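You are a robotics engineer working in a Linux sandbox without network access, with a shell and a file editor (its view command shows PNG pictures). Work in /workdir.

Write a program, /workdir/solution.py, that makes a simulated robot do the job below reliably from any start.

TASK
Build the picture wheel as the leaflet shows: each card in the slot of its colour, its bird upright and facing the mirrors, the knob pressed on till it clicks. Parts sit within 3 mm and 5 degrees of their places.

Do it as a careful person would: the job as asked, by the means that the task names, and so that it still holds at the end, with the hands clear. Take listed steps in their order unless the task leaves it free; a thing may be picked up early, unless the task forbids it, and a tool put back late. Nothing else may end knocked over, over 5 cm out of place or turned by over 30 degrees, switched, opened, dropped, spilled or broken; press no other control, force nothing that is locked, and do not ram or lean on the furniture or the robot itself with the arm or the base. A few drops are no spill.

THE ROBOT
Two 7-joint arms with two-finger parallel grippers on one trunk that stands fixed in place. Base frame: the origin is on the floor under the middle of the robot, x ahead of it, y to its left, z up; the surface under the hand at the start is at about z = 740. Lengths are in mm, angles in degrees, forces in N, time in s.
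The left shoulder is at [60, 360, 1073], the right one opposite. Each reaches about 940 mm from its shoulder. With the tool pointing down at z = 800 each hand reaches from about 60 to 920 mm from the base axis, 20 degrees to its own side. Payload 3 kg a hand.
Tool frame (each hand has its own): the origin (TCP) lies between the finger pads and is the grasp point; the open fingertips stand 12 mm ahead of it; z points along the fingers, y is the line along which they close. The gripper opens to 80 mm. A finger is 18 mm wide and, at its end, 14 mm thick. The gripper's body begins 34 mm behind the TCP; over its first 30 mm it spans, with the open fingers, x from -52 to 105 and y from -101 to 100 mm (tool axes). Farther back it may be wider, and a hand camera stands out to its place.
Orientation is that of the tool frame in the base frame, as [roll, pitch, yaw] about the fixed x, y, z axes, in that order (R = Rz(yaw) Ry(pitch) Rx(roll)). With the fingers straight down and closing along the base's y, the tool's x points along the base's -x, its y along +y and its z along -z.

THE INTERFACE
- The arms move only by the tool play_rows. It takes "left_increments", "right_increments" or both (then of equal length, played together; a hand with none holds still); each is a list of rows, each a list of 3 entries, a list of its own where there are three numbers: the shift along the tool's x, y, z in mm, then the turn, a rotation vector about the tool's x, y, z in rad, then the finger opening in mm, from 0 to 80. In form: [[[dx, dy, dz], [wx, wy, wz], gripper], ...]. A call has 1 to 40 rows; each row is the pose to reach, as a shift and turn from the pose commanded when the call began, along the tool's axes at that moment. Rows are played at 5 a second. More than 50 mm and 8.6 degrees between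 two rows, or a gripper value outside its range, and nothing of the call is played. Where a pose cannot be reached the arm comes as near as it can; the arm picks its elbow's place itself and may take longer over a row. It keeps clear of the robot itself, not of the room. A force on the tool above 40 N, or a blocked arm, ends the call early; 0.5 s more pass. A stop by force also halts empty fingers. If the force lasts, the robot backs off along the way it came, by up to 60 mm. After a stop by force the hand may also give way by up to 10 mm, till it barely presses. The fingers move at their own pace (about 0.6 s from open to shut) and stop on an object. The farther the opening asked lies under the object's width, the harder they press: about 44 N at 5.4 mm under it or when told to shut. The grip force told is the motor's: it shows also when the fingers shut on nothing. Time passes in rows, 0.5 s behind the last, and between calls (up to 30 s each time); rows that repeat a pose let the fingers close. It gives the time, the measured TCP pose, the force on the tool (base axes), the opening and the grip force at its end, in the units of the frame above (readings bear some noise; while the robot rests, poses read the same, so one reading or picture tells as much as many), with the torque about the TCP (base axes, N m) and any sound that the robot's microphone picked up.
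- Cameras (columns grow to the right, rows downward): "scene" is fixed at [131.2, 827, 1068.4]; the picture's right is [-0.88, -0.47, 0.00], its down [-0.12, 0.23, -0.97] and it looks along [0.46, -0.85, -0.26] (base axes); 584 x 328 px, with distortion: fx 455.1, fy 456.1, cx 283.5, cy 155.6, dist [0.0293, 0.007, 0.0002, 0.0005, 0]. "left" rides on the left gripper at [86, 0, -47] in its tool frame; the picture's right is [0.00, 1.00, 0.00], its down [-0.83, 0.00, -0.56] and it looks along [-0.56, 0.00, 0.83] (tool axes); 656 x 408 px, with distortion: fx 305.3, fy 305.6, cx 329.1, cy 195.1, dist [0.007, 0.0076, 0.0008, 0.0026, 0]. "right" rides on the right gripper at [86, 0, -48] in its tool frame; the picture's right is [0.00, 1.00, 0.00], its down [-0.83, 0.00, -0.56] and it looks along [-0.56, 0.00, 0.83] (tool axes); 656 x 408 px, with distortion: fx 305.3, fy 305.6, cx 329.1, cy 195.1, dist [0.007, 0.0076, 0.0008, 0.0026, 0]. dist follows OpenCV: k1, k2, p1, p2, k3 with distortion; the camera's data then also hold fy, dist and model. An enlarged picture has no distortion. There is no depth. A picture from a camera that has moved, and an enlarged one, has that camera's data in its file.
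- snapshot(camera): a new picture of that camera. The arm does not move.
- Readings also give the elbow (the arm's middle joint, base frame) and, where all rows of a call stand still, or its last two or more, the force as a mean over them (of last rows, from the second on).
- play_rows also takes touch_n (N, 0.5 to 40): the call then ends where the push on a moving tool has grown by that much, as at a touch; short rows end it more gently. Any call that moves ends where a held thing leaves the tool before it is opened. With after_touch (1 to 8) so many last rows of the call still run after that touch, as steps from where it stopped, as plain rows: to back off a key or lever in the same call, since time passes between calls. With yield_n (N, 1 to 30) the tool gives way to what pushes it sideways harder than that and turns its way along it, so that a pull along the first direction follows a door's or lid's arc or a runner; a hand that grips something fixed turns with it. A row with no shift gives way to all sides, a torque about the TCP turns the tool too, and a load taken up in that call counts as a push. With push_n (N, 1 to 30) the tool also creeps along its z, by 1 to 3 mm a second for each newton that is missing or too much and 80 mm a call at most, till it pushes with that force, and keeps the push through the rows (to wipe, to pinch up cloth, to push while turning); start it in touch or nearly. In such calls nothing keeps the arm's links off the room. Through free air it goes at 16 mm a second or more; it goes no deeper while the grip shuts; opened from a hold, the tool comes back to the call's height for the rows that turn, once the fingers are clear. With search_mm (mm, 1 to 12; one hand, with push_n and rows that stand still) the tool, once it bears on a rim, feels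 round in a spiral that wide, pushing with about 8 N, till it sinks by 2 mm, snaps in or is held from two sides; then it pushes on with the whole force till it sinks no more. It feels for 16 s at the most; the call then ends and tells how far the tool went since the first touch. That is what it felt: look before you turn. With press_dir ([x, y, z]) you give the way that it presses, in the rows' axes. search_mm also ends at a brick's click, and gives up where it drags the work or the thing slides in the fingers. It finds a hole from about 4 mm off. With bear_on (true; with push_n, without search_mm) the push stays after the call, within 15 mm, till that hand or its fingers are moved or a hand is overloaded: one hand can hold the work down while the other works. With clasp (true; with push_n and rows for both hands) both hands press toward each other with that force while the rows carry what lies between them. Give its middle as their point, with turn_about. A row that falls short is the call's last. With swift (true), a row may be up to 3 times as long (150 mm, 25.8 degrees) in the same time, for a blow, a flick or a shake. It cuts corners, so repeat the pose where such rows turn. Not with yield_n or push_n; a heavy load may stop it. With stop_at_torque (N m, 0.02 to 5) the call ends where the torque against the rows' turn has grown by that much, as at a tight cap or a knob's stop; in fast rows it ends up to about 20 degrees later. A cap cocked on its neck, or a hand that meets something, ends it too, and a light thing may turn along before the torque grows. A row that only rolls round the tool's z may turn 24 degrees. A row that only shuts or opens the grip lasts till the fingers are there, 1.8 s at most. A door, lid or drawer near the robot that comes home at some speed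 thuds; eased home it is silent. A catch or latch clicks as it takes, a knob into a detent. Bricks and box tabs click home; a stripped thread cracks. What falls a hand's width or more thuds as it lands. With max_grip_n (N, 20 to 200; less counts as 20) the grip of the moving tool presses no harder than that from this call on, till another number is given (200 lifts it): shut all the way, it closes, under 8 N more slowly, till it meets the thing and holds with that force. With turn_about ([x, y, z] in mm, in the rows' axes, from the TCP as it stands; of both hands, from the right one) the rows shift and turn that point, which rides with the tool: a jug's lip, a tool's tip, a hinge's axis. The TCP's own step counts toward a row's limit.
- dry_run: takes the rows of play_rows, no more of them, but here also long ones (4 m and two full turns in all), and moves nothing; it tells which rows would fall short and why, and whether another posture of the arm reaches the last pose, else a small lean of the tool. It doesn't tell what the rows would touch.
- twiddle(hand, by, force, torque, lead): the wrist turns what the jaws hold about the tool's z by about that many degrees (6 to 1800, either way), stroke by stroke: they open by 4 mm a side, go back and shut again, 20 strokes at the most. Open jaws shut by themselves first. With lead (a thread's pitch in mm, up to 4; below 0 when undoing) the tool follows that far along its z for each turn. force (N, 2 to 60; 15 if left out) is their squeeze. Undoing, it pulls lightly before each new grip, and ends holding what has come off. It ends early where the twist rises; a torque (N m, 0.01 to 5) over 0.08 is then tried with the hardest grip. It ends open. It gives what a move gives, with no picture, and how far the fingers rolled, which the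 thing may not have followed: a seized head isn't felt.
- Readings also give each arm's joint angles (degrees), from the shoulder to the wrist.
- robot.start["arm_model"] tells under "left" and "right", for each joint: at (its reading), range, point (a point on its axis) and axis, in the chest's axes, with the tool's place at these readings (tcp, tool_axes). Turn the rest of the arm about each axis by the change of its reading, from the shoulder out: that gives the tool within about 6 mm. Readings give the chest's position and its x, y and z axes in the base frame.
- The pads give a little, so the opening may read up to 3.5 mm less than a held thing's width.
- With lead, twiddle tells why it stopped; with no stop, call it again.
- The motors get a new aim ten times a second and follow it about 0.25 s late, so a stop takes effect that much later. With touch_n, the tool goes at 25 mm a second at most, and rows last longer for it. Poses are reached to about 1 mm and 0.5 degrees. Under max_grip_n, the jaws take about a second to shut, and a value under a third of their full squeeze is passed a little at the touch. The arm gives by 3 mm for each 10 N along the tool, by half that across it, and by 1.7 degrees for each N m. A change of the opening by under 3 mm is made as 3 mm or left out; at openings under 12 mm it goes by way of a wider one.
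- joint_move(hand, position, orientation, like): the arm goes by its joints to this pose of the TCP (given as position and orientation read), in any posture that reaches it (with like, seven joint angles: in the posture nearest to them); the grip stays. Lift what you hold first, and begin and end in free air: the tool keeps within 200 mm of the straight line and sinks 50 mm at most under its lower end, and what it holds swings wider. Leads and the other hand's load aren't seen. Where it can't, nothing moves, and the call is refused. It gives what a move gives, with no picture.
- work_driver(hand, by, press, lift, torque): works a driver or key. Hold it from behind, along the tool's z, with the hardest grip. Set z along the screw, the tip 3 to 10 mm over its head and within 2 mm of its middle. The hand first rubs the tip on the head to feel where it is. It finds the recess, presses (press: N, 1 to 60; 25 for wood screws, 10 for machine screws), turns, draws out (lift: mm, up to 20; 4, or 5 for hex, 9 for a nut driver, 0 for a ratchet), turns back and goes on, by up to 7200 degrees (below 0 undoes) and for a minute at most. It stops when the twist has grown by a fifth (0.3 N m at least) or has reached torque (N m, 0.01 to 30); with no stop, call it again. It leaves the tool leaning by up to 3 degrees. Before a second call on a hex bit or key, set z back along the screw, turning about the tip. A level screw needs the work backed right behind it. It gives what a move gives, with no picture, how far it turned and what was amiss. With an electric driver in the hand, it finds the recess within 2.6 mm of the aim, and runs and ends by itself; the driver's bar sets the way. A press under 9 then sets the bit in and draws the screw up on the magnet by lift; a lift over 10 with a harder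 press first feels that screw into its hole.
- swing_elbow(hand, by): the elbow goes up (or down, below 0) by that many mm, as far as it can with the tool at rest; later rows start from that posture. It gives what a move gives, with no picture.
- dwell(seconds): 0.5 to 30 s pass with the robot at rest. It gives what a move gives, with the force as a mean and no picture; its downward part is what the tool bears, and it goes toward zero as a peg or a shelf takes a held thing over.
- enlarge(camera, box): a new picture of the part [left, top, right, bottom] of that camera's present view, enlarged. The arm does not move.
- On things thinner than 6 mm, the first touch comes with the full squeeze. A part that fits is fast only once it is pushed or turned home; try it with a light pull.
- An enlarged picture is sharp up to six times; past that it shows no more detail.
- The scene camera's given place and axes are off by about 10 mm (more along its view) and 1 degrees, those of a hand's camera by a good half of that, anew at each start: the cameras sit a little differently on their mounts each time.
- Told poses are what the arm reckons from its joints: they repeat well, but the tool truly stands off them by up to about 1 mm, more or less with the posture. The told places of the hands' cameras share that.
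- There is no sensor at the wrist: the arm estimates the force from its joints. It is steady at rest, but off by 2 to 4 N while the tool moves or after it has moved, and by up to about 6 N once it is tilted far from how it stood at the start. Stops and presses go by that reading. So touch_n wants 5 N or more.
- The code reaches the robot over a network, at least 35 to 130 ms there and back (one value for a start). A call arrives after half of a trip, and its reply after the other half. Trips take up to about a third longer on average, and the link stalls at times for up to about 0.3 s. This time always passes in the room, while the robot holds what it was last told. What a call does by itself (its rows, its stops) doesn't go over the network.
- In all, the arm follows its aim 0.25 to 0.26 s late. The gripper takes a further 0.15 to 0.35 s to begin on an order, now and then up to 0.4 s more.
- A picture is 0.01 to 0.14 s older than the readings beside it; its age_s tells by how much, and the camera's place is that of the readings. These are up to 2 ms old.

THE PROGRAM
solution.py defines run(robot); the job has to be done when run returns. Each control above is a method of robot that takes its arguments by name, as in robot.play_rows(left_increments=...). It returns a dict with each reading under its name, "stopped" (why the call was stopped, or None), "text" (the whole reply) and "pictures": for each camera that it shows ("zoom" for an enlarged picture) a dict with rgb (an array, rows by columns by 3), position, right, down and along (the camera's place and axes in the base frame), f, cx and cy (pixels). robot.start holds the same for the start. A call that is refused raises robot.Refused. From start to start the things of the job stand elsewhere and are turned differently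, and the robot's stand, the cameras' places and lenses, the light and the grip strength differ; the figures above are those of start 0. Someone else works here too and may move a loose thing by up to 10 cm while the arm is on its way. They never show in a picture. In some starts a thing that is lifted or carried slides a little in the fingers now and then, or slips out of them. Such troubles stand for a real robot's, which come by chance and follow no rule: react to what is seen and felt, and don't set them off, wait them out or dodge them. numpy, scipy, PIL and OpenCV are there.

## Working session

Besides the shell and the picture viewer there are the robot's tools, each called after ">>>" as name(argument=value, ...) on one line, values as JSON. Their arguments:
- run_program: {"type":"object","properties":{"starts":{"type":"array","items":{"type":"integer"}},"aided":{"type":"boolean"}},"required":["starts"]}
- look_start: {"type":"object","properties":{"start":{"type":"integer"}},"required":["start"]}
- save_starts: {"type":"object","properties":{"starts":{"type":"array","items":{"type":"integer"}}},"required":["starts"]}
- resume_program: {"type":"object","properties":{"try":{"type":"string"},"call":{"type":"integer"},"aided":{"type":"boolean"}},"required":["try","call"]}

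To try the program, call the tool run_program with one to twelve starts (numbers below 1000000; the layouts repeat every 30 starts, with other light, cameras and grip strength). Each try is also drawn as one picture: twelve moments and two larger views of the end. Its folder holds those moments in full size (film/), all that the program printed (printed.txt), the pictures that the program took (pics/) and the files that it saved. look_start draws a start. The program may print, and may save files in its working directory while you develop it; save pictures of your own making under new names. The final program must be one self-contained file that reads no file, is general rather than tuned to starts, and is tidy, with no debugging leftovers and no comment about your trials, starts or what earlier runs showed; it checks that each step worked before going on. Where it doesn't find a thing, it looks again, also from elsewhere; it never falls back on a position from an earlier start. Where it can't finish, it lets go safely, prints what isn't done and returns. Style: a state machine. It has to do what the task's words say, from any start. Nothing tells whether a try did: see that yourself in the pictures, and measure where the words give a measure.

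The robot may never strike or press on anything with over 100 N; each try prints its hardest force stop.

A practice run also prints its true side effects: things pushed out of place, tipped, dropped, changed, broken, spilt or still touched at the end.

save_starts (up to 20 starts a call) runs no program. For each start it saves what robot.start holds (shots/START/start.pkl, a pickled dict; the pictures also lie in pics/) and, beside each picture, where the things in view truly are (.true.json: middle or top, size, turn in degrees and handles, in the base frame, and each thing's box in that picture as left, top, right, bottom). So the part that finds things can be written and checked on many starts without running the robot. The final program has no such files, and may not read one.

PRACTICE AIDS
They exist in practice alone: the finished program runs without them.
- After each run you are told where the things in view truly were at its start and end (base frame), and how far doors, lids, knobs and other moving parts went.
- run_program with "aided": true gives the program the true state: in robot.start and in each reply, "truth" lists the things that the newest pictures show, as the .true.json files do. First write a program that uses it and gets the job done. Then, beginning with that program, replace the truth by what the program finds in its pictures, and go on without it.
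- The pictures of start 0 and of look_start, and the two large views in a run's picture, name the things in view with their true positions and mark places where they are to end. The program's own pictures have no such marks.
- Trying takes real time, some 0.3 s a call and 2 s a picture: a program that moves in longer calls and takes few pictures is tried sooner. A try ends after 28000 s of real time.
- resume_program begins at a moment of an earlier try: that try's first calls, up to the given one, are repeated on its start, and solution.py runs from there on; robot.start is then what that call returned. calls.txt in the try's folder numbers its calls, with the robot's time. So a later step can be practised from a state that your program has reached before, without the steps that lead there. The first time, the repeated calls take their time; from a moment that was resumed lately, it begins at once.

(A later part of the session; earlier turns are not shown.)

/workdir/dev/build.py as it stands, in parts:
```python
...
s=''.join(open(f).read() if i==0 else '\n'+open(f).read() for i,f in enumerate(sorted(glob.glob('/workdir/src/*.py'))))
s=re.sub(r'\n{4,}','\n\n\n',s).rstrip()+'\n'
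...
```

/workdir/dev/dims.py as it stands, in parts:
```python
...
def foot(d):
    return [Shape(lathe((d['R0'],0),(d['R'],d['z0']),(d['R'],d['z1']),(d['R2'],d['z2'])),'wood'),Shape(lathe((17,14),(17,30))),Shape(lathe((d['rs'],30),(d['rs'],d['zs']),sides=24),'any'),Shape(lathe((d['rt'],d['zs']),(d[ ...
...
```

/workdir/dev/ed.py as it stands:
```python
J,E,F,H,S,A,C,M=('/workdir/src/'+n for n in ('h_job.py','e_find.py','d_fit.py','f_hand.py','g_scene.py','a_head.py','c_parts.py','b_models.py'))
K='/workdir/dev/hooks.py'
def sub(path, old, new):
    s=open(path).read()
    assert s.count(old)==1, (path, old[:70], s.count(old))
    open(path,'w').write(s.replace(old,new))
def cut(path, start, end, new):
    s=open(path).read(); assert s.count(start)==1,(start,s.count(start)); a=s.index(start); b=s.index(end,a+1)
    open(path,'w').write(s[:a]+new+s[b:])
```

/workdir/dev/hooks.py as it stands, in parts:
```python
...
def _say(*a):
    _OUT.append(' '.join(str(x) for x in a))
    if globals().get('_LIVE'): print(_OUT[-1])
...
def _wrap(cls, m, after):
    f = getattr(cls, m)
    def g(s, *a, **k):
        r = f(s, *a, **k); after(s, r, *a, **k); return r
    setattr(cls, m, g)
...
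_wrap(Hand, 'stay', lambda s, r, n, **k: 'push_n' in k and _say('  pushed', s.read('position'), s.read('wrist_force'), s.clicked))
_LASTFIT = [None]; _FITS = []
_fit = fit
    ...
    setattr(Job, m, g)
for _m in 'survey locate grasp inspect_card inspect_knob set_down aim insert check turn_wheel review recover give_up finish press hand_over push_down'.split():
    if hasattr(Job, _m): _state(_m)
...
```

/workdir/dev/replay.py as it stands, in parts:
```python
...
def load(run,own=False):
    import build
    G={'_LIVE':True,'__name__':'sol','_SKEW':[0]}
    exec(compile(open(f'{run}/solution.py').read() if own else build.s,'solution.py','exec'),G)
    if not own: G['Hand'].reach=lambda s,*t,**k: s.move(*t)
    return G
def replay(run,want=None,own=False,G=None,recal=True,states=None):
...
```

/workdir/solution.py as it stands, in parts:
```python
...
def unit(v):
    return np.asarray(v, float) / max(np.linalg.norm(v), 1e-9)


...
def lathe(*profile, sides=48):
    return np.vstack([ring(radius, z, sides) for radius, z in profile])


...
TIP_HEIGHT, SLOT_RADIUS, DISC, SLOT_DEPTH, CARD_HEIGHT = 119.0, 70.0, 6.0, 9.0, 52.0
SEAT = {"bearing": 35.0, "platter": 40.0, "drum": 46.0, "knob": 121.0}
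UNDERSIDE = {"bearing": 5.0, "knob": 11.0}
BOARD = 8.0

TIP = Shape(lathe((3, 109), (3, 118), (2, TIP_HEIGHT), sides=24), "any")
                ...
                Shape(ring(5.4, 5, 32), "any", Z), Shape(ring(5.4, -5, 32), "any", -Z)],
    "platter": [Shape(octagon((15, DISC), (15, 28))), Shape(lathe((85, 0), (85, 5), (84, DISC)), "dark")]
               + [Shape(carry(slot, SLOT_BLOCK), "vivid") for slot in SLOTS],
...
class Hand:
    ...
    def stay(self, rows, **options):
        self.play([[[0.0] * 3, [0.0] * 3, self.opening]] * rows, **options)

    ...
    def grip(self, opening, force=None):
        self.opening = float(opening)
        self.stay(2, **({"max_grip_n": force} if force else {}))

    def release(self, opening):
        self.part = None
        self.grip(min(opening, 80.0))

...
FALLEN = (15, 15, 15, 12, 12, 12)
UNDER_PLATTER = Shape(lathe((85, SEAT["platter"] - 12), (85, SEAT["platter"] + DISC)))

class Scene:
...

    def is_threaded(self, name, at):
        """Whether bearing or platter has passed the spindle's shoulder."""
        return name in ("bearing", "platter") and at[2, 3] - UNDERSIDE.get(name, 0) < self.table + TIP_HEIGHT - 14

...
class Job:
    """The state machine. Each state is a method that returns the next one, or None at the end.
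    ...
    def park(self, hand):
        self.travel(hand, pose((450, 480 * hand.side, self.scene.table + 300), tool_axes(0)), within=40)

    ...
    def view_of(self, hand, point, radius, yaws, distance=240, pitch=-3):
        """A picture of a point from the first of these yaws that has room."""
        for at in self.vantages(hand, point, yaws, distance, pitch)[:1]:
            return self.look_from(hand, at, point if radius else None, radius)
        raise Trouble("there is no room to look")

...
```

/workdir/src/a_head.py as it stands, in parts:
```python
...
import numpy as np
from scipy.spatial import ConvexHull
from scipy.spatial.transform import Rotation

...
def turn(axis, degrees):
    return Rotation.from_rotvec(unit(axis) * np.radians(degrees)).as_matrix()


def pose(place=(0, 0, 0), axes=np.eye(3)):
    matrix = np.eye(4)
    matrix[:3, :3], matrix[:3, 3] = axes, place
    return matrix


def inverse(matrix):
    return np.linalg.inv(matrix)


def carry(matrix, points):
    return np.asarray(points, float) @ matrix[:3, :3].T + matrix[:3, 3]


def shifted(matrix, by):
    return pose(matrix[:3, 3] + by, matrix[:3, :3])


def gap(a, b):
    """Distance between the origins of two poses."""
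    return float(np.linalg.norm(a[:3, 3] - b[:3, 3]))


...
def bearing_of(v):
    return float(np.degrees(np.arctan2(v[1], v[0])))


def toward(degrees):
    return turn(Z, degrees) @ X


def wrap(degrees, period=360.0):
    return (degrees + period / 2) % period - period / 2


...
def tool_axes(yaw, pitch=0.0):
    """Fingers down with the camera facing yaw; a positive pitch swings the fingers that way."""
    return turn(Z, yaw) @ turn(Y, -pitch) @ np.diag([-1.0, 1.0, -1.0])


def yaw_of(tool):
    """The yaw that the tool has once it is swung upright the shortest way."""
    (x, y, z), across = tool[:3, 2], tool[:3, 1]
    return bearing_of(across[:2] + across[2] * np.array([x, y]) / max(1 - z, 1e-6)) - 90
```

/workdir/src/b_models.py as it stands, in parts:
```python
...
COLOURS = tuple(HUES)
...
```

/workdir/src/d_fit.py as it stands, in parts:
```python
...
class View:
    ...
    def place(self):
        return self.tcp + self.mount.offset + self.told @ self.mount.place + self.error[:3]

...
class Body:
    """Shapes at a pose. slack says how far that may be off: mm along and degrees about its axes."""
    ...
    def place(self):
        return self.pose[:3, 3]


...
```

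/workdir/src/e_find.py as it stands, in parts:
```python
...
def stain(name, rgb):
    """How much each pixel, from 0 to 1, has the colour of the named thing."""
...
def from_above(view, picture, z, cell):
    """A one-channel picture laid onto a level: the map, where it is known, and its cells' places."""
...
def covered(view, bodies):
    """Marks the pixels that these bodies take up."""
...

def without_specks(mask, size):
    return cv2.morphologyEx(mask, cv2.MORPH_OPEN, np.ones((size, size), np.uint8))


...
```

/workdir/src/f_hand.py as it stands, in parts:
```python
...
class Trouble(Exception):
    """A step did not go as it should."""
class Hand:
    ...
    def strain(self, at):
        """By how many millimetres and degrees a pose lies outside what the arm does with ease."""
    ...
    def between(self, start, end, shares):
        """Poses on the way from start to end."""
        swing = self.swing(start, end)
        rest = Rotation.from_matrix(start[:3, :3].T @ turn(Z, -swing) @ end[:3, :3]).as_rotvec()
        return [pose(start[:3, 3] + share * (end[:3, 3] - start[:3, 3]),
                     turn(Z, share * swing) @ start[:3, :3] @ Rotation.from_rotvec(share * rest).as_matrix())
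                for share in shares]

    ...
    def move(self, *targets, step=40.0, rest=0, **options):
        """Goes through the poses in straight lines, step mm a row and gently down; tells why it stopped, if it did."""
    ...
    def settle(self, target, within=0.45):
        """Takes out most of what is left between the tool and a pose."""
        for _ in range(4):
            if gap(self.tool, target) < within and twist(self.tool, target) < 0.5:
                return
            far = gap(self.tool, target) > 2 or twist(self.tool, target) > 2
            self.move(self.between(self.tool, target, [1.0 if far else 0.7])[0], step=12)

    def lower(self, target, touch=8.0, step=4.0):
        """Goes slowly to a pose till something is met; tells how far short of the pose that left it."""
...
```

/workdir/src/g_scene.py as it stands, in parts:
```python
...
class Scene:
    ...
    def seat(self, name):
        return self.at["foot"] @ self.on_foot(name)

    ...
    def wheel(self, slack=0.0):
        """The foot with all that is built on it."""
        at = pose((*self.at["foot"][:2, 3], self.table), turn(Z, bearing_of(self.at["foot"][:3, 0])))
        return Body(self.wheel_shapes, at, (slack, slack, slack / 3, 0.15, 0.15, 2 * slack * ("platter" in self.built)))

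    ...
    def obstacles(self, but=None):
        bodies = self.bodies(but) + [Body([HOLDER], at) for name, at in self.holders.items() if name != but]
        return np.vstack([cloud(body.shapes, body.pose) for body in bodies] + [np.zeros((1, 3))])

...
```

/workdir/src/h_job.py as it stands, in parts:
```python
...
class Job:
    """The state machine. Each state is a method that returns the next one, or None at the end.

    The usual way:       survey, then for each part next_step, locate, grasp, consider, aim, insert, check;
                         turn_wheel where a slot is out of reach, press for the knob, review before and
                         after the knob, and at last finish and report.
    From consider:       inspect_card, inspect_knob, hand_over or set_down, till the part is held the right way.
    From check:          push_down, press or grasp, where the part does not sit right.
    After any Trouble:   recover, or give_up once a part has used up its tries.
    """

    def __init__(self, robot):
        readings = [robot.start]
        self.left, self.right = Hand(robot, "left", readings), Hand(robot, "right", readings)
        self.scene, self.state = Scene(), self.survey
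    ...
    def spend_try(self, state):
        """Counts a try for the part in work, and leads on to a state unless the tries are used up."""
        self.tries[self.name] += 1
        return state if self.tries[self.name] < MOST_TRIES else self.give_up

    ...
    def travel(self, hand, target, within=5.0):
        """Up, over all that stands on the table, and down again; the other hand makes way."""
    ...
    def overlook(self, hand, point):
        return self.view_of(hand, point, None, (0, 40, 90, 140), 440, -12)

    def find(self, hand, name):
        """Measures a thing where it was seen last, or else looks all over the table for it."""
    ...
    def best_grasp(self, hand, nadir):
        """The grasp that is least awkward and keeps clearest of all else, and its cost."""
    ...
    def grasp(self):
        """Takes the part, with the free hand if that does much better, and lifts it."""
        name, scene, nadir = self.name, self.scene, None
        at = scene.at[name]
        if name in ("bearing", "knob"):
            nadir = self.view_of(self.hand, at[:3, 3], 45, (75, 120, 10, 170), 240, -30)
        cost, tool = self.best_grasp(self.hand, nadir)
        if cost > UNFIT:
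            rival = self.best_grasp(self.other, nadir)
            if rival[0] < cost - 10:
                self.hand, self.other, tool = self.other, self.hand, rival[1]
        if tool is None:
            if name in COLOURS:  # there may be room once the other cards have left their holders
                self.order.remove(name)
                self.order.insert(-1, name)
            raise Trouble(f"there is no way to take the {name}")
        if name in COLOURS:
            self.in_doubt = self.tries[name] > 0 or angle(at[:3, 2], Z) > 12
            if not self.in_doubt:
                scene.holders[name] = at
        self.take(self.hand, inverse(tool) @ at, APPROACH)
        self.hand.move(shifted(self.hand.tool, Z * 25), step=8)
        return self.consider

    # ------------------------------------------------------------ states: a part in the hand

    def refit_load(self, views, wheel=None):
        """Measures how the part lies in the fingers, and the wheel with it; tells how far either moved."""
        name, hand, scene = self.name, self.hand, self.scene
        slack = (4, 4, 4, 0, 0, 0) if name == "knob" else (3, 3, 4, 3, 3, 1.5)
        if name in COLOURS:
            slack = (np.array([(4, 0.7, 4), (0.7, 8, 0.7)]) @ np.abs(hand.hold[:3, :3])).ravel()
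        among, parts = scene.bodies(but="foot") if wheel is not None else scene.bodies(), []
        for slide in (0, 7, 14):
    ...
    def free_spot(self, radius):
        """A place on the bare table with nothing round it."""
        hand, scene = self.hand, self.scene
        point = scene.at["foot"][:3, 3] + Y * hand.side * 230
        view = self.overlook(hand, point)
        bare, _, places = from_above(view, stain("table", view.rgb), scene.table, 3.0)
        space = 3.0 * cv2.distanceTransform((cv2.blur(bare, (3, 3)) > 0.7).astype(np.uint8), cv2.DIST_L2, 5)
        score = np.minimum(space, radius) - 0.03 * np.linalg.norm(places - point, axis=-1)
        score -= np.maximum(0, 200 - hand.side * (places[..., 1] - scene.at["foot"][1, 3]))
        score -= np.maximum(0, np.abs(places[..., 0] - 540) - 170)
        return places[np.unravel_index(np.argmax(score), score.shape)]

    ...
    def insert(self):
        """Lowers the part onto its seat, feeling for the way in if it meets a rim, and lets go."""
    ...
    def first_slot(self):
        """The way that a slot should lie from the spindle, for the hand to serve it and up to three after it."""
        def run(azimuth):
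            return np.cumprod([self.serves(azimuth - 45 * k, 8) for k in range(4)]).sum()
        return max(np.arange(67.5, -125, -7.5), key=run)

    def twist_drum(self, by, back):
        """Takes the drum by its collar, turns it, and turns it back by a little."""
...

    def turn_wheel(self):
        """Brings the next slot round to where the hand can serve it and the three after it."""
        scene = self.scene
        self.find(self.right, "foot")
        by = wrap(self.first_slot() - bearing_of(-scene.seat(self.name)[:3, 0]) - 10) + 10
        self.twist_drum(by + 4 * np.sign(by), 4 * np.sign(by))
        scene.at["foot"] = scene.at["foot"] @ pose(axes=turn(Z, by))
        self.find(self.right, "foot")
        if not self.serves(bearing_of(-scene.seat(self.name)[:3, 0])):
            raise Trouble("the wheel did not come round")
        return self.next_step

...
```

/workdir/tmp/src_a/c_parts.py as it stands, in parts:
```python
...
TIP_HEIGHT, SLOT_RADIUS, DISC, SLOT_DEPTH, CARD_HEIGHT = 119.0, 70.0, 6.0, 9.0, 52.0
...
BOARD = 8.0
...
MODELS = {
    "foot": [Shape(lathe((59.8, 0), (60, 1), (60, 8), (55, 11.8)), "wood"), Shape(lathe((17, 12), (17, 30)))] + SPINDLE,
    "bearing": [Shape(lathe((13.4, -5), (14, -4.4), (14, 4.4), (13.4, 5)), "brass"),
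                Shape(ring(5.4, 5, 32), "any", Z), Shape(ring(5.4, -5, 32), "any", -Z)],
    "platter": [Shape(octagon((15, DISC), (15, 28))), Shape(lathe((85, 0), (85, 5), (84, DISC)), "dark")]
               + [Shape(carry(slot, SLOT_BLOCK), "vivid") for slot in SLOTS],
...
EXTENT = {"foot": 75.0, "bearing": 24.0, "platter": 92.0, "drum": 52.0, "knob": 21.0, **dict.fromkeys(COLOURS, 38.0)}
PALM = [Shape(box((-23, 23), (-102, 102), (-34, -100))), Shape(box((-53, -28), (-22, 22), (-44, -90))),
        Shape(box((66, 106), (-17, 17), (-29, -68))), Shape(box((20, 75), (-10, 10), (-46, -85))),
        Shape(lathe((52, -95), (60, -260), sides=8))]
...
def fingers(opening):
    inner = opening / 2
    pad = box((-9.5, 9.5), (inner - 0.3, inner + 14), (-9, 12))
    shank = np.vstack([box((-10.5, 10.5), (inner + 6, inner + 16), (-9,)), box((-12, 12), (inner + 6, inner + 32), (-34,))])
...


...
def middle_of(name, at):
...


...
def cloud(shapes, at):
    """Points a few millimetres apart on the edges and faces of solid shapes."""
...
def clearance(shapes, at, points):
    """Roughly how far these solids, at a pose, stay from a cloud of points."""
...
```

View /workdir/tmp/a.png

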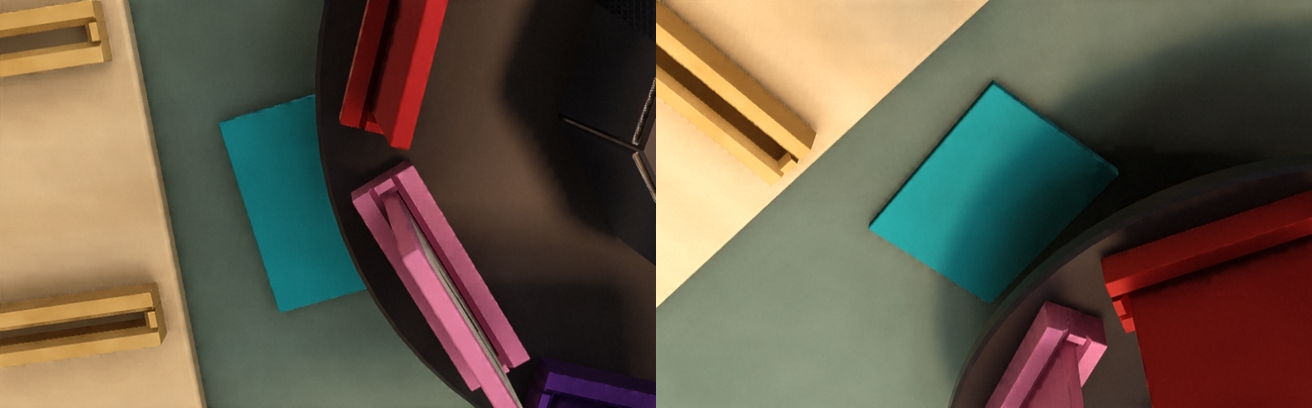

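```bash
cd /workdir && cp -r src src_bak10 && cat > tmp/e31.py <<'E'
import sys; sys.path.insert(0,'/workdir/dev')
from ed import *
sub(A,'''from scipy.spatial import ConvexHull
''','''from scipy.interpolate import RegularGridInterpolator
from scipy.spatial import ConvexHull
''')
sub(E,'''def without_specks(mask, size):''','''def bare_table(view, table, ignored=()):
    """A grid of places on the table, and a function that tells how far it is bare round any place."""
    bare, _, places = from_above(view, np.maximum(stain("table", view.rgb), covered(view, ignored)), table, 3.0)
    space = 3.0 * cv2.distanceTransform((cv2.blur(bare, (3, 3)) > 0.7).astype(np.uint8), cv2.DIST_L2, 5)
    lookup = RegularGridInterpolator((places[:, 0, 0], places[0, :, 1]), space, bounds_error=False, fill_value=0.0)
    return places, lambda points: lookup(points[..., :2])


def without_specks(mask, size):''')
sub(J,'''        view = self.overlook(hand, point)
        bare, _, places = from_above(view, stain("table", view.rgb), scene.table, 3.0)
        space = 3.0 * cv2.distanceTransform((cv2.blur(bare, (3, 3)) > 0.7).astype(np.uint8), cv2.DIST_L2, 5)
        score = np.minimum(space, radius) - ''','''        places, space = bare_table(self.overlook(hand, point), scene.table)
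        score = np.minimum(space(places), radius) - ''')
sub(J,'''    From consider:       inspect_card''','''    From grasp:          slide_out, where a card has fallen too near the wheel to be taken.
    From consider:       inspect_card''')
sub(J,'''        if tool is None:
            if name in COLOURS:  # there may be''','''        if tool is None:
            if name in COLOURS and abs(at[2, 0]) > 0.9 and gap(pose(middle_of(name, at)), scene.at["foot"]) < 150:
                if middle_of(name, at)[2] < scene.table + 2 * BOARD:
                    return self.spend_try(self.slide_out)
            if name in COLOURS:  # there may be''')
sub(J,'''    # ------------------------------------------------------------ states: a part in the hand
''','''    def best_slide(self):
        """The hand, the pose of its shut fingers on a flat card, and the shift that takes the card into the open."""
        name, scene = self.name, self.scene
        at, points = scene.at[name], scene.obstacles(but=name)
        view = self.overlook(self.hand, middle_of(name, at))
        space = bare_table(view, scene.table, [Body(MODELS[name], at), scene.wheel()])[1]
        card = cloud(MODELS[name], at)

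        def crowding(shift):
            swept = card + np.linspace(shift / 4, shift, 4)[:, None]
            spare = np.linalg.norm((swept - scene.at["foot"][:3, 3])[..., :2], axis=-1) - EXTENT["foot"] + 15
            bumps = np.mean(np.minimum(space(swept), spare) < 1)
            return 300 * bumps - min(space(swept[-1]).min(), 20) - min(spare[-1].min(), 60) + np.linalg.norm(shift) / 20

        def freedom(tool):
            return min(clearance(fingers(1) + PALM, tool, points), space(tool[:3, 3]).min() - 10, 8)

        spots = [(0, y, CARD_HEIGHT / 2 + z) for y in (0, 12, -12, 23, -23) for z in (0, 18, -18, 29, -29)
                 if abs(y) + abs(z) < 50]
        tools = [pose(carry(at, spot) + Z * 13.5, tool_axes(yaw)) for spot in spots for yaw in range(0, 360, 15)]
        tools = sorted(tools, key=freedom, reverse=True)[:12]
        shifts = [length * toward(heading) for length in (15, 40, 70, 100) for heading in range(0, 360, 10)]
        for shift in sorted(shifts, key=crowding)[:40]:
            for tool, hand in itertools.product(tools, (self.hand, self.other)):
                if all(hand.strain(each) < 5 and freedom(each) > 1.5
                       for each in hand.between(tool, shifted(tool, shift), np.linspace(0, 1, 7))):
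                    return hand, tool, shift
        raise Trouble(f"there is no way to slide the {name} card")

    def slide_out(self):
        """Turns the empty slots toward a card that lies by the wheel, and slides it away under the fingertips."""
        name, scene = self.name, self.scene
        way = middle_of(name, scene.at[name]) - scene.at["foot"][:3, 3]
        taken = [bearing_of(-scene.seat(each)[:3, 0]) - bearing_of(way) for each in COLOURS if each in scene.built]
        by = max(range(-180, 180, 5), key=lambda by: min([90, *abs(wrap(np.add(taken, by)))]) - abs(by) / 10)
        if abs(by) > 5:
            self.rotate(by)
        hand, tool, shift = self.best_slide()
        hand.opening = 1.0
        self.travel(hand, shifted(tool, Z * 25))
        hand.settle(shifted(tool, Z * 10), within=0.7)
        met = hand.lower(shifted(tool, -Z * 2), step=1.5) > 5
        if not met:
            hand.move(shifted(hand.tool, shift), step=6, push_n=7)
            scene.at[name] = shifted(scene.at[name], shift)
        hand.move(shifted(hand.tool, Z * 25), step=8)
        if met:
            raise Trouble(f"the fingers met something on their way to the {name} card")
        return self.next_step

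    # ------------------------------------------------------------ states: a part in the hand
''')
sub(J,'''    def turn_wheel(self):''','''    def rotate(self, by):
        """Turns the wheel by the drum, which is then set back into the middle of its play, and measures it anew."""
        self.twist_drum(by + 4 * np.sign(by), 4 * np.sign(by))
        self.scene.at["foot"] = self.scene.at["foot"] @ pose(axes=turn(Z, by))
        self.find(self.right, "foot")

    def turn_wheel(self):''')
sub(J,'''        by = wrap(self.first_slot() - bearing_of(-scene.seat(self.name)[:3, 0]) - 10) + 10
        self.twist_drum(by + 4 * np.sign(by), 4 * np.sign(by))
        scene.at["foot"] = scene.at["foot"] @ pose(axes=turn(Z, by))
        self.find(self.right, "foot")
''','''        self.rotate(wrap(self.first_slot() - bearing_of(-scene.seat(self.name)[:3, 0]) - 10) + 10)
''')
sub(K,"hand_over push_down'.split()","hand_over push_down slide_out'.split()")
sub(K,"_LASTFIT = [None]","_wrap(Job, 'best_slide', lambda s, r: _say('  slide', r[0].name, r[1][:3, 3], 'yaw %.0f' % yaw_of(r[1]), 'by', r[2]))\n_LASTFIT = [None]")
E
python tmp/e31.py && python dev/build.py && cat > tmp/sl.py <<'E'
"""offline: how often is there a grasp / a slide for a flat card near the wheel"""
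import sys,pickle,copy,time
sys.path.insert(0,'/workdir/dev')
import replay,numpy as np,itertools
RUN='runs/051_start450'
G=replay.load(RUN); G['_LIVE']=False; globals().update({k:v for k,v in G.items() if not k.startswith('__')})
L=pickle.load(open(f'{RUN}/rec.pkl','rb')); S=pickle.load(open(f'{RUN}/snaps.pkl','rb'))
class R:
    start=L[0][2]; clock=0
    class Refused(Exception): pass
B=pose((578,-181,0),turn(Z,6))
def space(p):
    q=np.abs(carry(inverse(B),p))[...,:2]-(115,112)
    return np.linalg.norm(np.maximum(q,0),axis=-1)
G['bare_table']=lambda *a:(None,space); G['Job'].overlook=lambda *a:None
rng=np.random.default_rng(1)
for k in range(28):
    name=COLOURS[k%8]
    n,state,snap=[s for s in S if s[1]=='grasp' and s[2]['job']['name']==name][0]
    j=G['_restore'](R(),copy.deepcopy(snap)); j.left.readings[0]=L[0][2]; sc=j.scene; sc.holders[name]=sc.at[name]
    while True:
        az,r=rng.uniform(-150,60),rng.uniform(80,125)
        at=pose(sc.at['foot'][:3,3]+r*toward(az)+Z*1.5,turn(Z,rng.uniform(0,360))@turn(Y,90))@pose(-Z*26); c=cloud(MODELS[name],at)
        if space(c).min()>0 and np.linalg.norm((c-sc.at['foot'][:3,3])[:,:2],axis=1).min()>60: break
    sc.at[name]=at; out=[]; t0=time.time()
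    for step in range(4):
        if min(j.best_grasp(h,None)[0] for h in (j.right,j.left))<np.inf: out.append('GRASP'); break
        way=middle_of(name,sc.at[name])-sc.at['foot'][:3,3]; foot=sc.at['foot']
        taken=[bearing_of(-sc.seat(e)[:3,0])-bearing_of(way) for e in COLOURS if e in sc.built]
        by=max(range(-180,180,5),key=lambda by:min([90,*abs(wrap(np.add(taken,by)))])-abs(by)/10)
        sc.at['foot']=foot@pose(axes=turn(Z,by))
        try: h,tool,shift=j.best_slide()
        except Trouble: out.append('NO SLIDE'); break
        sc.at[name]=shifted(sc.at[name],shift); sc.at['foot']=foot
        out.append('turn %d %s %.0f@%.0f -> r %.0f'%(by,h.name[0],np.linalg.norm(shift),wrap(bearing_of(shift)-az),gap(pose(middle_of(name,sc.at[name])),foot)))
    print(name,'az %.0f r %.0f'%(az,r),' | '.join(out),'%.0fs'%(time.time()-t0))
E
python tmp/sl.py
```

```text
2154 lines
red az -43 r 123 GRASP 1s
orange az 49 r 94 turn 75 l 70@-39 -> r 154 | GRASP 4s
yellow az 24 r 98 turn 95 l 70@-24 -> r 163 | GRASP 4s
green az -144 r 114 GRASP 1s
teal az -107 r 92 turn 50 r 15@-63 -> r 101 | turn 45 r 100@-103 -> r 135 | GRASP 12s
blue az -91 r 102 turn -115 r 100@101 -> r 130 | GRASP 5s
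purple az 52 r 113 GRASP 1s
pink az -92 r 87 turn -70 r 15@-88 -> r 89 | turn -80 r 100@-78 -> r 155 | GRASP 12s
red az -42 r 85 turn 0 r 100@42 -> r 172 | GRASP 4s
orange az 13 r 108 GRASP 1s
yellow az -142 r 104 GRASP 1s
green az -137 r 109 GRASP 1s
teal az -43 r 103 turn 115 r 70@43 -> r 162 | GRASP 4s
blue az -119 r 117 turn -145 r 70@-71 -> r 156 | GRASP 4s
purple az 15 r 89 GRASP 1s
pink az 31 r 119 GRASP 1s
red az 1 r 118 GRASP 1s
orange az 38 r 99 turn 60 l 70@-38 -> r 158 | GRASP 4s
yellow az -145 r 110 GRASP 1s
green az 24 r 120 GRASP 0s
teal az 25 r 83 turn -135 r 70@-25 -> r 150 | GRASP 4s
blue az -115 r 97 turn -145 r 15@-45 -> r 107 | turn -150 r 70@-75 -> r 148 | GRASP 12s
purple az -149 r 92 turn -155 r 70@-31 -> r 157 | GRASP 4s
pink az -128 r 108 turn -110 r 40@-42 -> r 141 | GRASP 4s
red az 2 r 109 GRASP 0s
orange az 32 r 108 GRASP 1s
yellow az -62 r 110 GRASP 1s
green az -27 r 118 turn 85 r 40@27 -> r 155 | GRASP 3s
```

```bash
cd /workdir && cat > tmp/e32.py <<'E'
import sys; sys.path.insert(0,'/workdir/dev')
from ed import *
sub(J,'''        if tool is None:
            if name in COLOURS and abs(at[2, 0]) > 0.9 and gap(pose(middle_of(name, at)), scene.at["foot"]) < 150:
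                if middle_of(name, at)[2] < scene.table + 2 * BOARD:
                    return self.spend_try(self.slide_out)
''','''        if name in COLOURS and scene.off_rim(name) < (45 if tool is None else 3):
            return self.spend_try(self.slide_out)
        if tool is None:
''')
sub(S,'''    def is_threaded(self, name, at):''','''    def off_rim(self, name):
        """How far a card that lies flat on the table stays outside the platter's rim; infinite for any other."""
        points = cloud(MODELS[name], self.at[name]) - self.at["foot"][:3, 3]
        return np.linalg.norm(points[:, :2], axis=1).min() - RIM if points[:, 2].max() < 2 * BOARD else np.inf

    def is_threaded(self, name, at):''')
sub(S,'''lathe((85, SEAT["platter"] - 12), (85, SEAT["platter"] + DISC))''','''lathe((RIM, SEAT["platter"] - 12), (RIM, SEAT["platter"] + DISC))''')
sub(C,'''BOARD = 8.0
''','''BOARD, FOOT_RADIUS, RIM = 8.0, 60.0, 85.0
''')
sub(C,'''lathe((85, 0), (85, 5), (84, DISC))''','''lathe((RIM, 0), (RIM, 5), (84, DISC))''')
sub(J,'''axis=-1) - EXTENT["foot"] + 15''','''axis=-1) - FOOT_RADIUS''')
E
python tmp/e32.py && python dev/build.py final && awk 'length>120' solution.py; python dev/build.py
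cat > dev/tuck.py <<'E'


# ---- practice only: lets a card fall beside the wheel and tucks it under the rim
import random as _rnd, os as _os
_rnd.seed(_os.urandom(8))
_DROP = {_rnd.choice(COLOURS[:4]), _rnd.choice(COLOURS[4:])}; _TUCK = set()
_aim0, _grasp0 = Job.aim, Job.grasp
def _aim(s):
    if s.name not in _DROP: return _aim0(s)
    _DROP.discard(s.name); h, sc = s.hand, s.scene; c = sc.at['foot'][:3, 3]
    v = s.view_of(s.other, c, None, (90, 40, 0), 480, -20); sp = bare_table(v, sc.table, [sc.wheel()])[1]; s.park(s.other)
    ok = [a for a in range(-200, 50, 5) if min(sp(c + r * toward(a)).min() - m for r, m in ((165, 50), (110, 28))) > 0 and h.strain(pose(c + 165 * toward(a) + Z * 80, tool_axes(0))) == 0]
    if not ok: _say('  no place to drop'); return _aim0(s)
    a = _rnd.choice(ok + [min(ok, key=lambda a: abs(a + 90))] * (len(ok) // 2))
    t = pose(c + 165 * toward(a) + Z * 85, tool_axes(_rnd.uniform(-50, 60)) @ turn(X, _rnd.choice((-12, 12))))
    s.travel(h, t); h.release(30); h.stay(3); h.move(shifted(h.tool, Z * 40)); h.grip(0)
    _say('  INJECTED drop of', s.name, 'az', a); _TUCK.add(s.name)
    raise Trouble('injected drop')
def _grasp(s):
    n, sc = s.name, s.scene
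    if n not in _TUCK or sc.off_rim(n) == np.inf: return _grasp0(s)
    _TUCK.discard(n); at = sc.at[n]; way = (middle_of(n, at) - sc.at['foot'][:3, 3]) * (1, 1, 0)
    taken = [bearing_of(-sc.seat(e)[:3, 0]) - bearing_of(way) for e in COLOURS if e in sc.built]
    by = max(range(-180, 180, 5), key=lambda by: min([75, *abs(wrap(np.add(taken, by)))]) - abs(by) / 10)
    if abs(by) > 5: s.rotate(by)
    pts = sc.obstacles(but=n); h = s.right
    tools = [pose(carry(at, (0, y, 26 + z)) + Z * 13.5, tool_axes(yaw)) for y in (0, 12, -12, 22, -22) for z in (0, 18, -18, 28, -28) if abs(y) + abs(z) < 48 for yaw in range(0, 360, 15)]
    for depth in np.arange(_rnd.uniform(14, 22), -10, -3):
        sh = -unit(way) * (sc.off_rim(n) + depth)
        t = max((t for t in tools if h.strain(t) < 5), key=lambda t: clearance(fingers(1) + PALM, shifted(t, sh), pts))
        if clearance(fingers(1) + PALM, shifted(t, sh), pts) > 2: break
    h.opening = 1.0; s.travel(h, shifted(t, Z * 25)); h.settle(shifted(t, Z * 10), within=0.7); h.lower(shifted(t, -Z * 2), step=1.5)
    h.move(shifted(h.tool, sh), step=6, push_n=7); h.move(shifted(h.tool, Z * 25), step=8); sc.at[n] = shifted(at, sh)
    _say('  TUCKED', n, 'by', sh, 'to', middle_of(n, sc.at[n]), 'off rim %.0f' % sc.off_rim(n))
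    return s.next_step
Job.aim, Job.grasp = _aim, _grasp
E
```

```text
2044 lines
2158 lines
```

>>> run_program(starts=[229], aided=true)

```text
start 229: the program ran to its end; ended at 617 s after 400 calls; force stops 0; side effects: none; picture: runs/053_start229/film.png
truly, at the start (base frame, mm): walnut wheel foot middle [617.0, -74.0, 799.0], turned 37.0 degrees; brass bearing middle [593.0, 303.0, 753.0], turned -31.0 degrees; slotted platter middle [728.0, 215.0, 762.0], turned -61.0 degrees; mirror drum middle [809.0, -240.0, 779.0], turned 70.0 degrees; red bird card middle [655.0, -283.0, 774.0], turned -90.0 degrees; orange bird card middle [585.0, -337.0, 774.0], turned -90.0 degrees; yellow bird card middle [655.0, -391.0, 774.0], turned -90.0 degrees; green bird card middle [585.0, -229.0, 774.0], turned -90.0 degrees; teal bird card middle [585.0, -391.0, 774.0], turned -90.0 degrees; blue bird card middle [655.0, -337.0, 774.0], turned -90.0 degrees; purple bird card middle [585.0, -283.0, 774.0], turned -90.0 degrees; pink bird card middle [655.0, -229.0, 774.0], turned -90.0 degrees; ball knob middle [799.0, -431.0, 752.0], turned -112.0 degrees; bird card board middle [680.0, -310.0, 748.0], turned -90.0 degrees; platter board middle [694.0, 225.0, 750.0], turned -106.0 degrees
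truly, at the end (base frame, mm): walnut wheel foot middle [617.0, -74.0, 799.0], turned 37.0 degrees; brass bearing middle [617.0, -74.0, 775.0], turned 55.0 degrees; slotted platter middle [616.0, -73.0, 794.0], turned -156.0 degrees; mirror drum middle [616.0, -73.0, 817.0], turned -157.0 degrees; red bird card middle [645.0, -137.0, 812.0], turned -155.0 degrees; orange bird card middle [592.0, -139.0, 812.0], turned 160.0 degrees; yellow bird card middle [553.0, -103.0, 812.0], turned 114.0 degrees; green bird card middle [551.0, -49.0, 812.0], turned 69.0 degrees; teal bird card middle [587.0, -10.0, 812.0], turned 24.0 degrees; blue bird card middle [641.0, -8.0, 812.0], turned -21.0 degrees; purple bird card middle [680.0, -44.0, 812.0], turned -66.0 degrees; pink bird card middle [682.0, -98.0, 812.0], turned -111.0 degrees; ball knob middle [617.0, -74.0, 861.0], turned 125.0 degrees; bird card board middle [677.0, -310.0, 748.0], turned -90.0 degrees
The picture wheel is built.
calls 401 clock 617.1 cpu 33
```

```bash
cd /workdir && python dev/build.py dev/tuck.py
```

```text
2194 lines
```

>>> run_program(starts=[499,491,486,502], aided=true)

```text
start 499: the program ran to its end; ended at 1141 s after 617 calls; force stops 0; side effects: none; picture: runs/054_start499/film.png
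truly, at the start (base frame, mm): walnut wheel foot middle [617.0, -73.0, 799.0], turned 37.0 degrees; brass bearing middle [592.0, 303.0, 753.0], turned -31.0 degrees; slotted platter middle [727.0, 216.0, 762.0], turned -61.0 degrees; mirror drum middle [809.0, -240.0, 779.0], turned 70.0 degrees; red bird card middle [655.0, -283.0, 774.0], turned -90.0 degrees; orange bird card middle [585.0, -337.0, 774.0], turned -90.0 degrees; yellow bird card middle [655.0, -391.0, 774.0], turned -90.0 degrees; green bird card middle [585.0, -229.0, 774.0], turned -90.0 degrees; teal bird card middle [585.0, -391.0, 774.0], turned -90.0 degrees; blue bird card middle [655.0, -337.0, 774.0], turned -90.0 degrees; purple bird card middle [585.0, -283.0, 774.0], turned -90.0 degrees; pink bird card middle [655.0, -229.0, 774.0], turned -90.0 degrees; ball knob middle [799.0, -430.0, 752.0], turned -112.0 degrees; bird card board middle [680.0, -310.0, 748.0], turned -90.0 degrees
truly, at the end (base frame, mm): walnut wheel foot middle [615.0, -75.0, 799.0], turned 35.0 degrees; brass bearing middle [615.0, -75.0, 775.0], turned 57.0 degrees; slotted platter middle [615.0, -75.0, 794.0], turned 158.0 degrees; mirror drum middle [615.0, -75.0, 817.0], turned 157.0 degrees; red bird card middle [589.0, -140.0, 812.0], turned 158.0 degrees; orange bird card middle [551.0, -103.0, 812.0], turned 113.0 degrees; yellow bird card middle [550.0, -49.0, 812.0], turned 68.0 degrees; green bird card middle [588.0, -11.0, 812.0], turned 23.0 degrees; teal bird card middle [642.0, -10.0, 812.0], turned -22.0 degrees; blue bird card middle [680.0, -48.0, 812.0], turned -67.0 degrees; purple bird card middle [680.0, -101.0, 812.0], turned -112.0 degrees; pink bird card middle [642.0, -140.0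, 812.0], turned -157.0 degrees; ball knob middle [615.0, -75.0, 861.0], turned 126.0 degrees; bird card board middle [677.0, -310.0, 748.0], turned -90.0 degrees
red: injected drop
red: the red is not where it was
teal: injected drop
teal: the teal is not where it was
teal: the teal is not where it was
The picture wheel is built.
calls 618 clock 1140.8 cpu 83

start 491: the program ran to its end; ended at 1036 s after 598 calls; force stops 0; side effects: none; picture: runs/054_start491/film.png
truly, at the start (base frame, mm): walnut wheel foot middle [501.0, 96.0, 799.0], turned -97.0 degrees; brass bearing middle [458.0, 369.0, 753.0], turned 31.0 degrees; slotted platter middle [625.0, 334.0, 762.0], turned -42.0 degrees; mirror drum middle [693.0, -132.0, 779.0], turned 45.0 degrees; red bird card middle [556.0, -198.0, 774.0], turned -94.0 degrees; orange bird card middle [482.0, -246.0, 774.0], turned -94.0 degrees; yellow bird card middle [548.0, -306.0, 774.0], turned -94.0 degrees; green bird card middle [490.0, -139.0, 774.0], turned -94.0 degrees; teal bird card middle [478.0, -300.0, 774.0], turned -94.0 degrees; blue bird card middle [552.0, -252.0, 774.0], turned -94.0 degrees; purple bird card middle [486.0, -193.0, 774.0], turned -94.0 degrees; pink bird card middle [560.0, -144.0, 774.0], turned -94.0 degrees; ball knob middle [623.0, -277.0, 759.0], turned -113.0 degrees; platter board middle [590.0, 332.0, 750.0], turned -87.0 degrees; picture wheel leaflet middle [920.0, 53.0, 873.0], turned -82.0 degrees; bird card board middle [579.0, -227.0, 748.0], turned -94.0 degrees
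truly, at the end (base frame, mm): walnut wheel foot middle [479.0, 73.0, 799.0], turned -101.0 degrees; slotted platter middle [479.0, 73.0, 794.0], turned -67.0 degrees; mirror drum middle [479.0, 73.0, 817.0], turned -24.0 degrees; red bird card middle [543.0, 101.0, 812.0], turned -67.0 degrees; orange bird card middle [544.0, 48.0, 812.0], turned -112.0 degrees; yellow bird card middle [507.0, 9.0, 812.0], turned -157.0 degrees; green bird card middle [454.0, 8.0, 812.0], turned 158.0 degrees; teal bird card middle [415.0, 46.0, 812.0], turned 113.0 degrees; blue bird card middle [414.0, 99.0, 812.0], turned 68.0 degrees; purple bird card middle [452.0, 138.0, 812.0], turned 23.0 degrees; pink bird card middle [505.0, 138.0, 812.0], turned -22.0 degrees; ball knob middle [479.0, 73.0, 861.0], turned 148.0 degrees; platter board middle [590.0, 332.0, 750.0], turned -87.0 degrees; bird card board middle [579.0, -227.0, 748.0], turned -94.0 degrees
yellow: injected drop
teal: injected drop
teal: the wheel is not where it was
The picture wheel is built.
calls 599 clock 1036.1 cpu 71

start 486: the program ran to its end; ended at 949 s after 523 calls; force stops 0; side effects: none; picture: runs/054_start486/film.png
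truly, at the start (base frame, mm): walnut wheel foot middle [604.0, -21.0, 799.0], turned 2.0 degrees; brass bearing middle [459.0, 214.0, 753.0], turned -120.0 degrees; slotted platter middle [623.0, 212.0, 762.0], turned -43.0 degrees; mirror drum middle [680.0, -288.0, 779.0], turned 18.0 degrees; red bird card middle [543.0, -260.0, 774.0], turned -82.0 degrees; orange bird card middle [481.0, -323.0, 774.0], turned -82.0 degrees; yellow bird card middle [558.0, -367.0, 774.0], turned -82.0 degrees; green bird card middle [467.0, -216.0, 774.0], turned -82.0 degrees; teal bird card middle [489.0, -376.0, 774.0], turned -82.0 degrees; blue bird card middle [551.0, -314.0, 774.0], turned -82.0 degrees; purple bird card middle [474.0, -269.0, 774.0], turned -82.0 degrees; pink bird card middle [536.0, -207.0, 774.0], turned -82.0 degrees; ball knob middle [701.0, -375.0, 759.0], turned 30.0 degrees; platter board middle [588.0, 211.0, 750.0], turned -88.0 degrees; picture wheel leaflet middle [932.0, -19.0, 873.0], turned -85.0 degrees; bird card board middle [572.0, -283.0, 748.0], turned -82.0 degrees
truly, at the end (base frame, mm): walnut wheel foot middle [604.0, -21.0, 799.0], turned 2.0 degrees; slotted platter middle [604.0, -21.0, 794.0], turned -155.0 degrees; mirror drum middle [604.0, -21.0, 817.0], turned 159.0 degrees; red bird card middle [634.0, -84.0, 812.0], turned -155.0 degrees; orange bird card middle [580.0, -87.0, 812.0], turned 160.0 degrees; yellow bird card middle [541.0, -51.0, 812.0], turned 115.0 degrees; green bird card middle [538.0, 3.0, 812.0], turned 70.0 degrees; teal bird card middle [575.0, 42.0, 812.0], turned 25.0 degrees; blue bird card middle [628.0, 45.0, 812.0], turned -20.0 degrees; purple bird card middle [668.0, 9.0, 812.0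], turned -65.0 degrees; pink bird card middle [670.0, -45.0, 812.0], turned -110.0 degrees; ball knob middle [604.0, -21.0, 861.0], turned -37.0 degrees; bird card board middle [572.0, -283.0, 748.0], turned -82.0 degrees; platter board middle [588.0, 211.0, 750.0], turned -88.0 degrees
yellow: the right hand did not get where it should
teal: injected drop
The picture wheel is built.
calls 524 clock 948.5 cpu 71

start 502: the program ran to its end; ended at 1101 s after 580 calls; force stops 0; side effects: none; picture: runs/054_start502/film.png
truly, at the start (base frame, mm): walnut wheel foot middle [579.0, -29.0, 799.0], turned -31.0 degrees; brass bearing middle [523.0, 278.0, 753.0], turned -95.0 degrees; slotted platter middle [673.0, 217.0, 762.0], turned -54.0 degrees; mirror drum middle [738.0, -145.0, 771.0], turned 96.0 degrees; red bird card middle [616.0, -291.0, 774.0], turned -95.0 degrees; orange bird card middle [542.0, -340.0, 774.0], turned -95.0 degrees; yellow bird card middle [608.0, -399.0, 774.0], turned -95.0 degrees; green bird card middle [551.0, -232.0, 774.0], turned -95.0 degrees; teal bird card middle [538.0, -393.0, 774.0], turned -95.0 degrees; blue bird card middle [612.0, -345.0, 774.0], turned -95.0 degrees; purple bird card middle [547.0, -286.0, 774.0], turned -95.0 degrees; pink bird card middle [621.0, -238.0, 774.0], turned -95.0 degrees; ball knob middle [572.0, -368.0, 759.0], turned 100.0 degrees; bird card board middle [639.0, -320.0, 748.0], turned -95.0 degrees; platter board middle [638.0, 222.0, 750.0], turned -99.0 degrees
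truly, at the end (base frame, mm): walnut wheel foot middle [579.0, -29.0, 799.0], turned -31.0 degrees; brass bearing middle [579.0, -29.0, 775.0], turned -2.0 degrees; slotted platter middle [579.0, -29.0, 794.0], turned 166.0 degrees; mirror drum middle [579.0, -29.0, 817.0], turned -102.0 degrees; red bird card middle [563.0, -97.0, 812.0], turned 166.0 degrees; orange bird card middle [519.0, -66.0, 812.0], turned 121.0 degrees; yellow bird card middle [511.0, -12.0, 812.0], turned 76.0 degrees; green bird card middle [542.0, 31.0, 812.0], turned 31.0 degrees; teal bird card middle [596.0, 39.0, 812.0], turned -13.0 degrees; blue bird card middle [639.0, 7.0, 812.0], turned -58.0 degrees; purple bird card middle [647.0, -46.0, 812.0], turned -104.0 degrees; pink bird card middle [615.0, -89.0, 812.0], turned -149.0 degrees; ball knob middle [579.0, -29.0, 861.0], turned 86.0 degrees; bird card board middle [633.0, -320.0, 748.0], turned -95.0 degrees; platter board middle [638.0, 222.0, 750.0], turned -99.0 degrees
yellow: injected drop
teal: injected drop
The picture wheel is built.
calls 581 clock 1100.9 cpu 77
```

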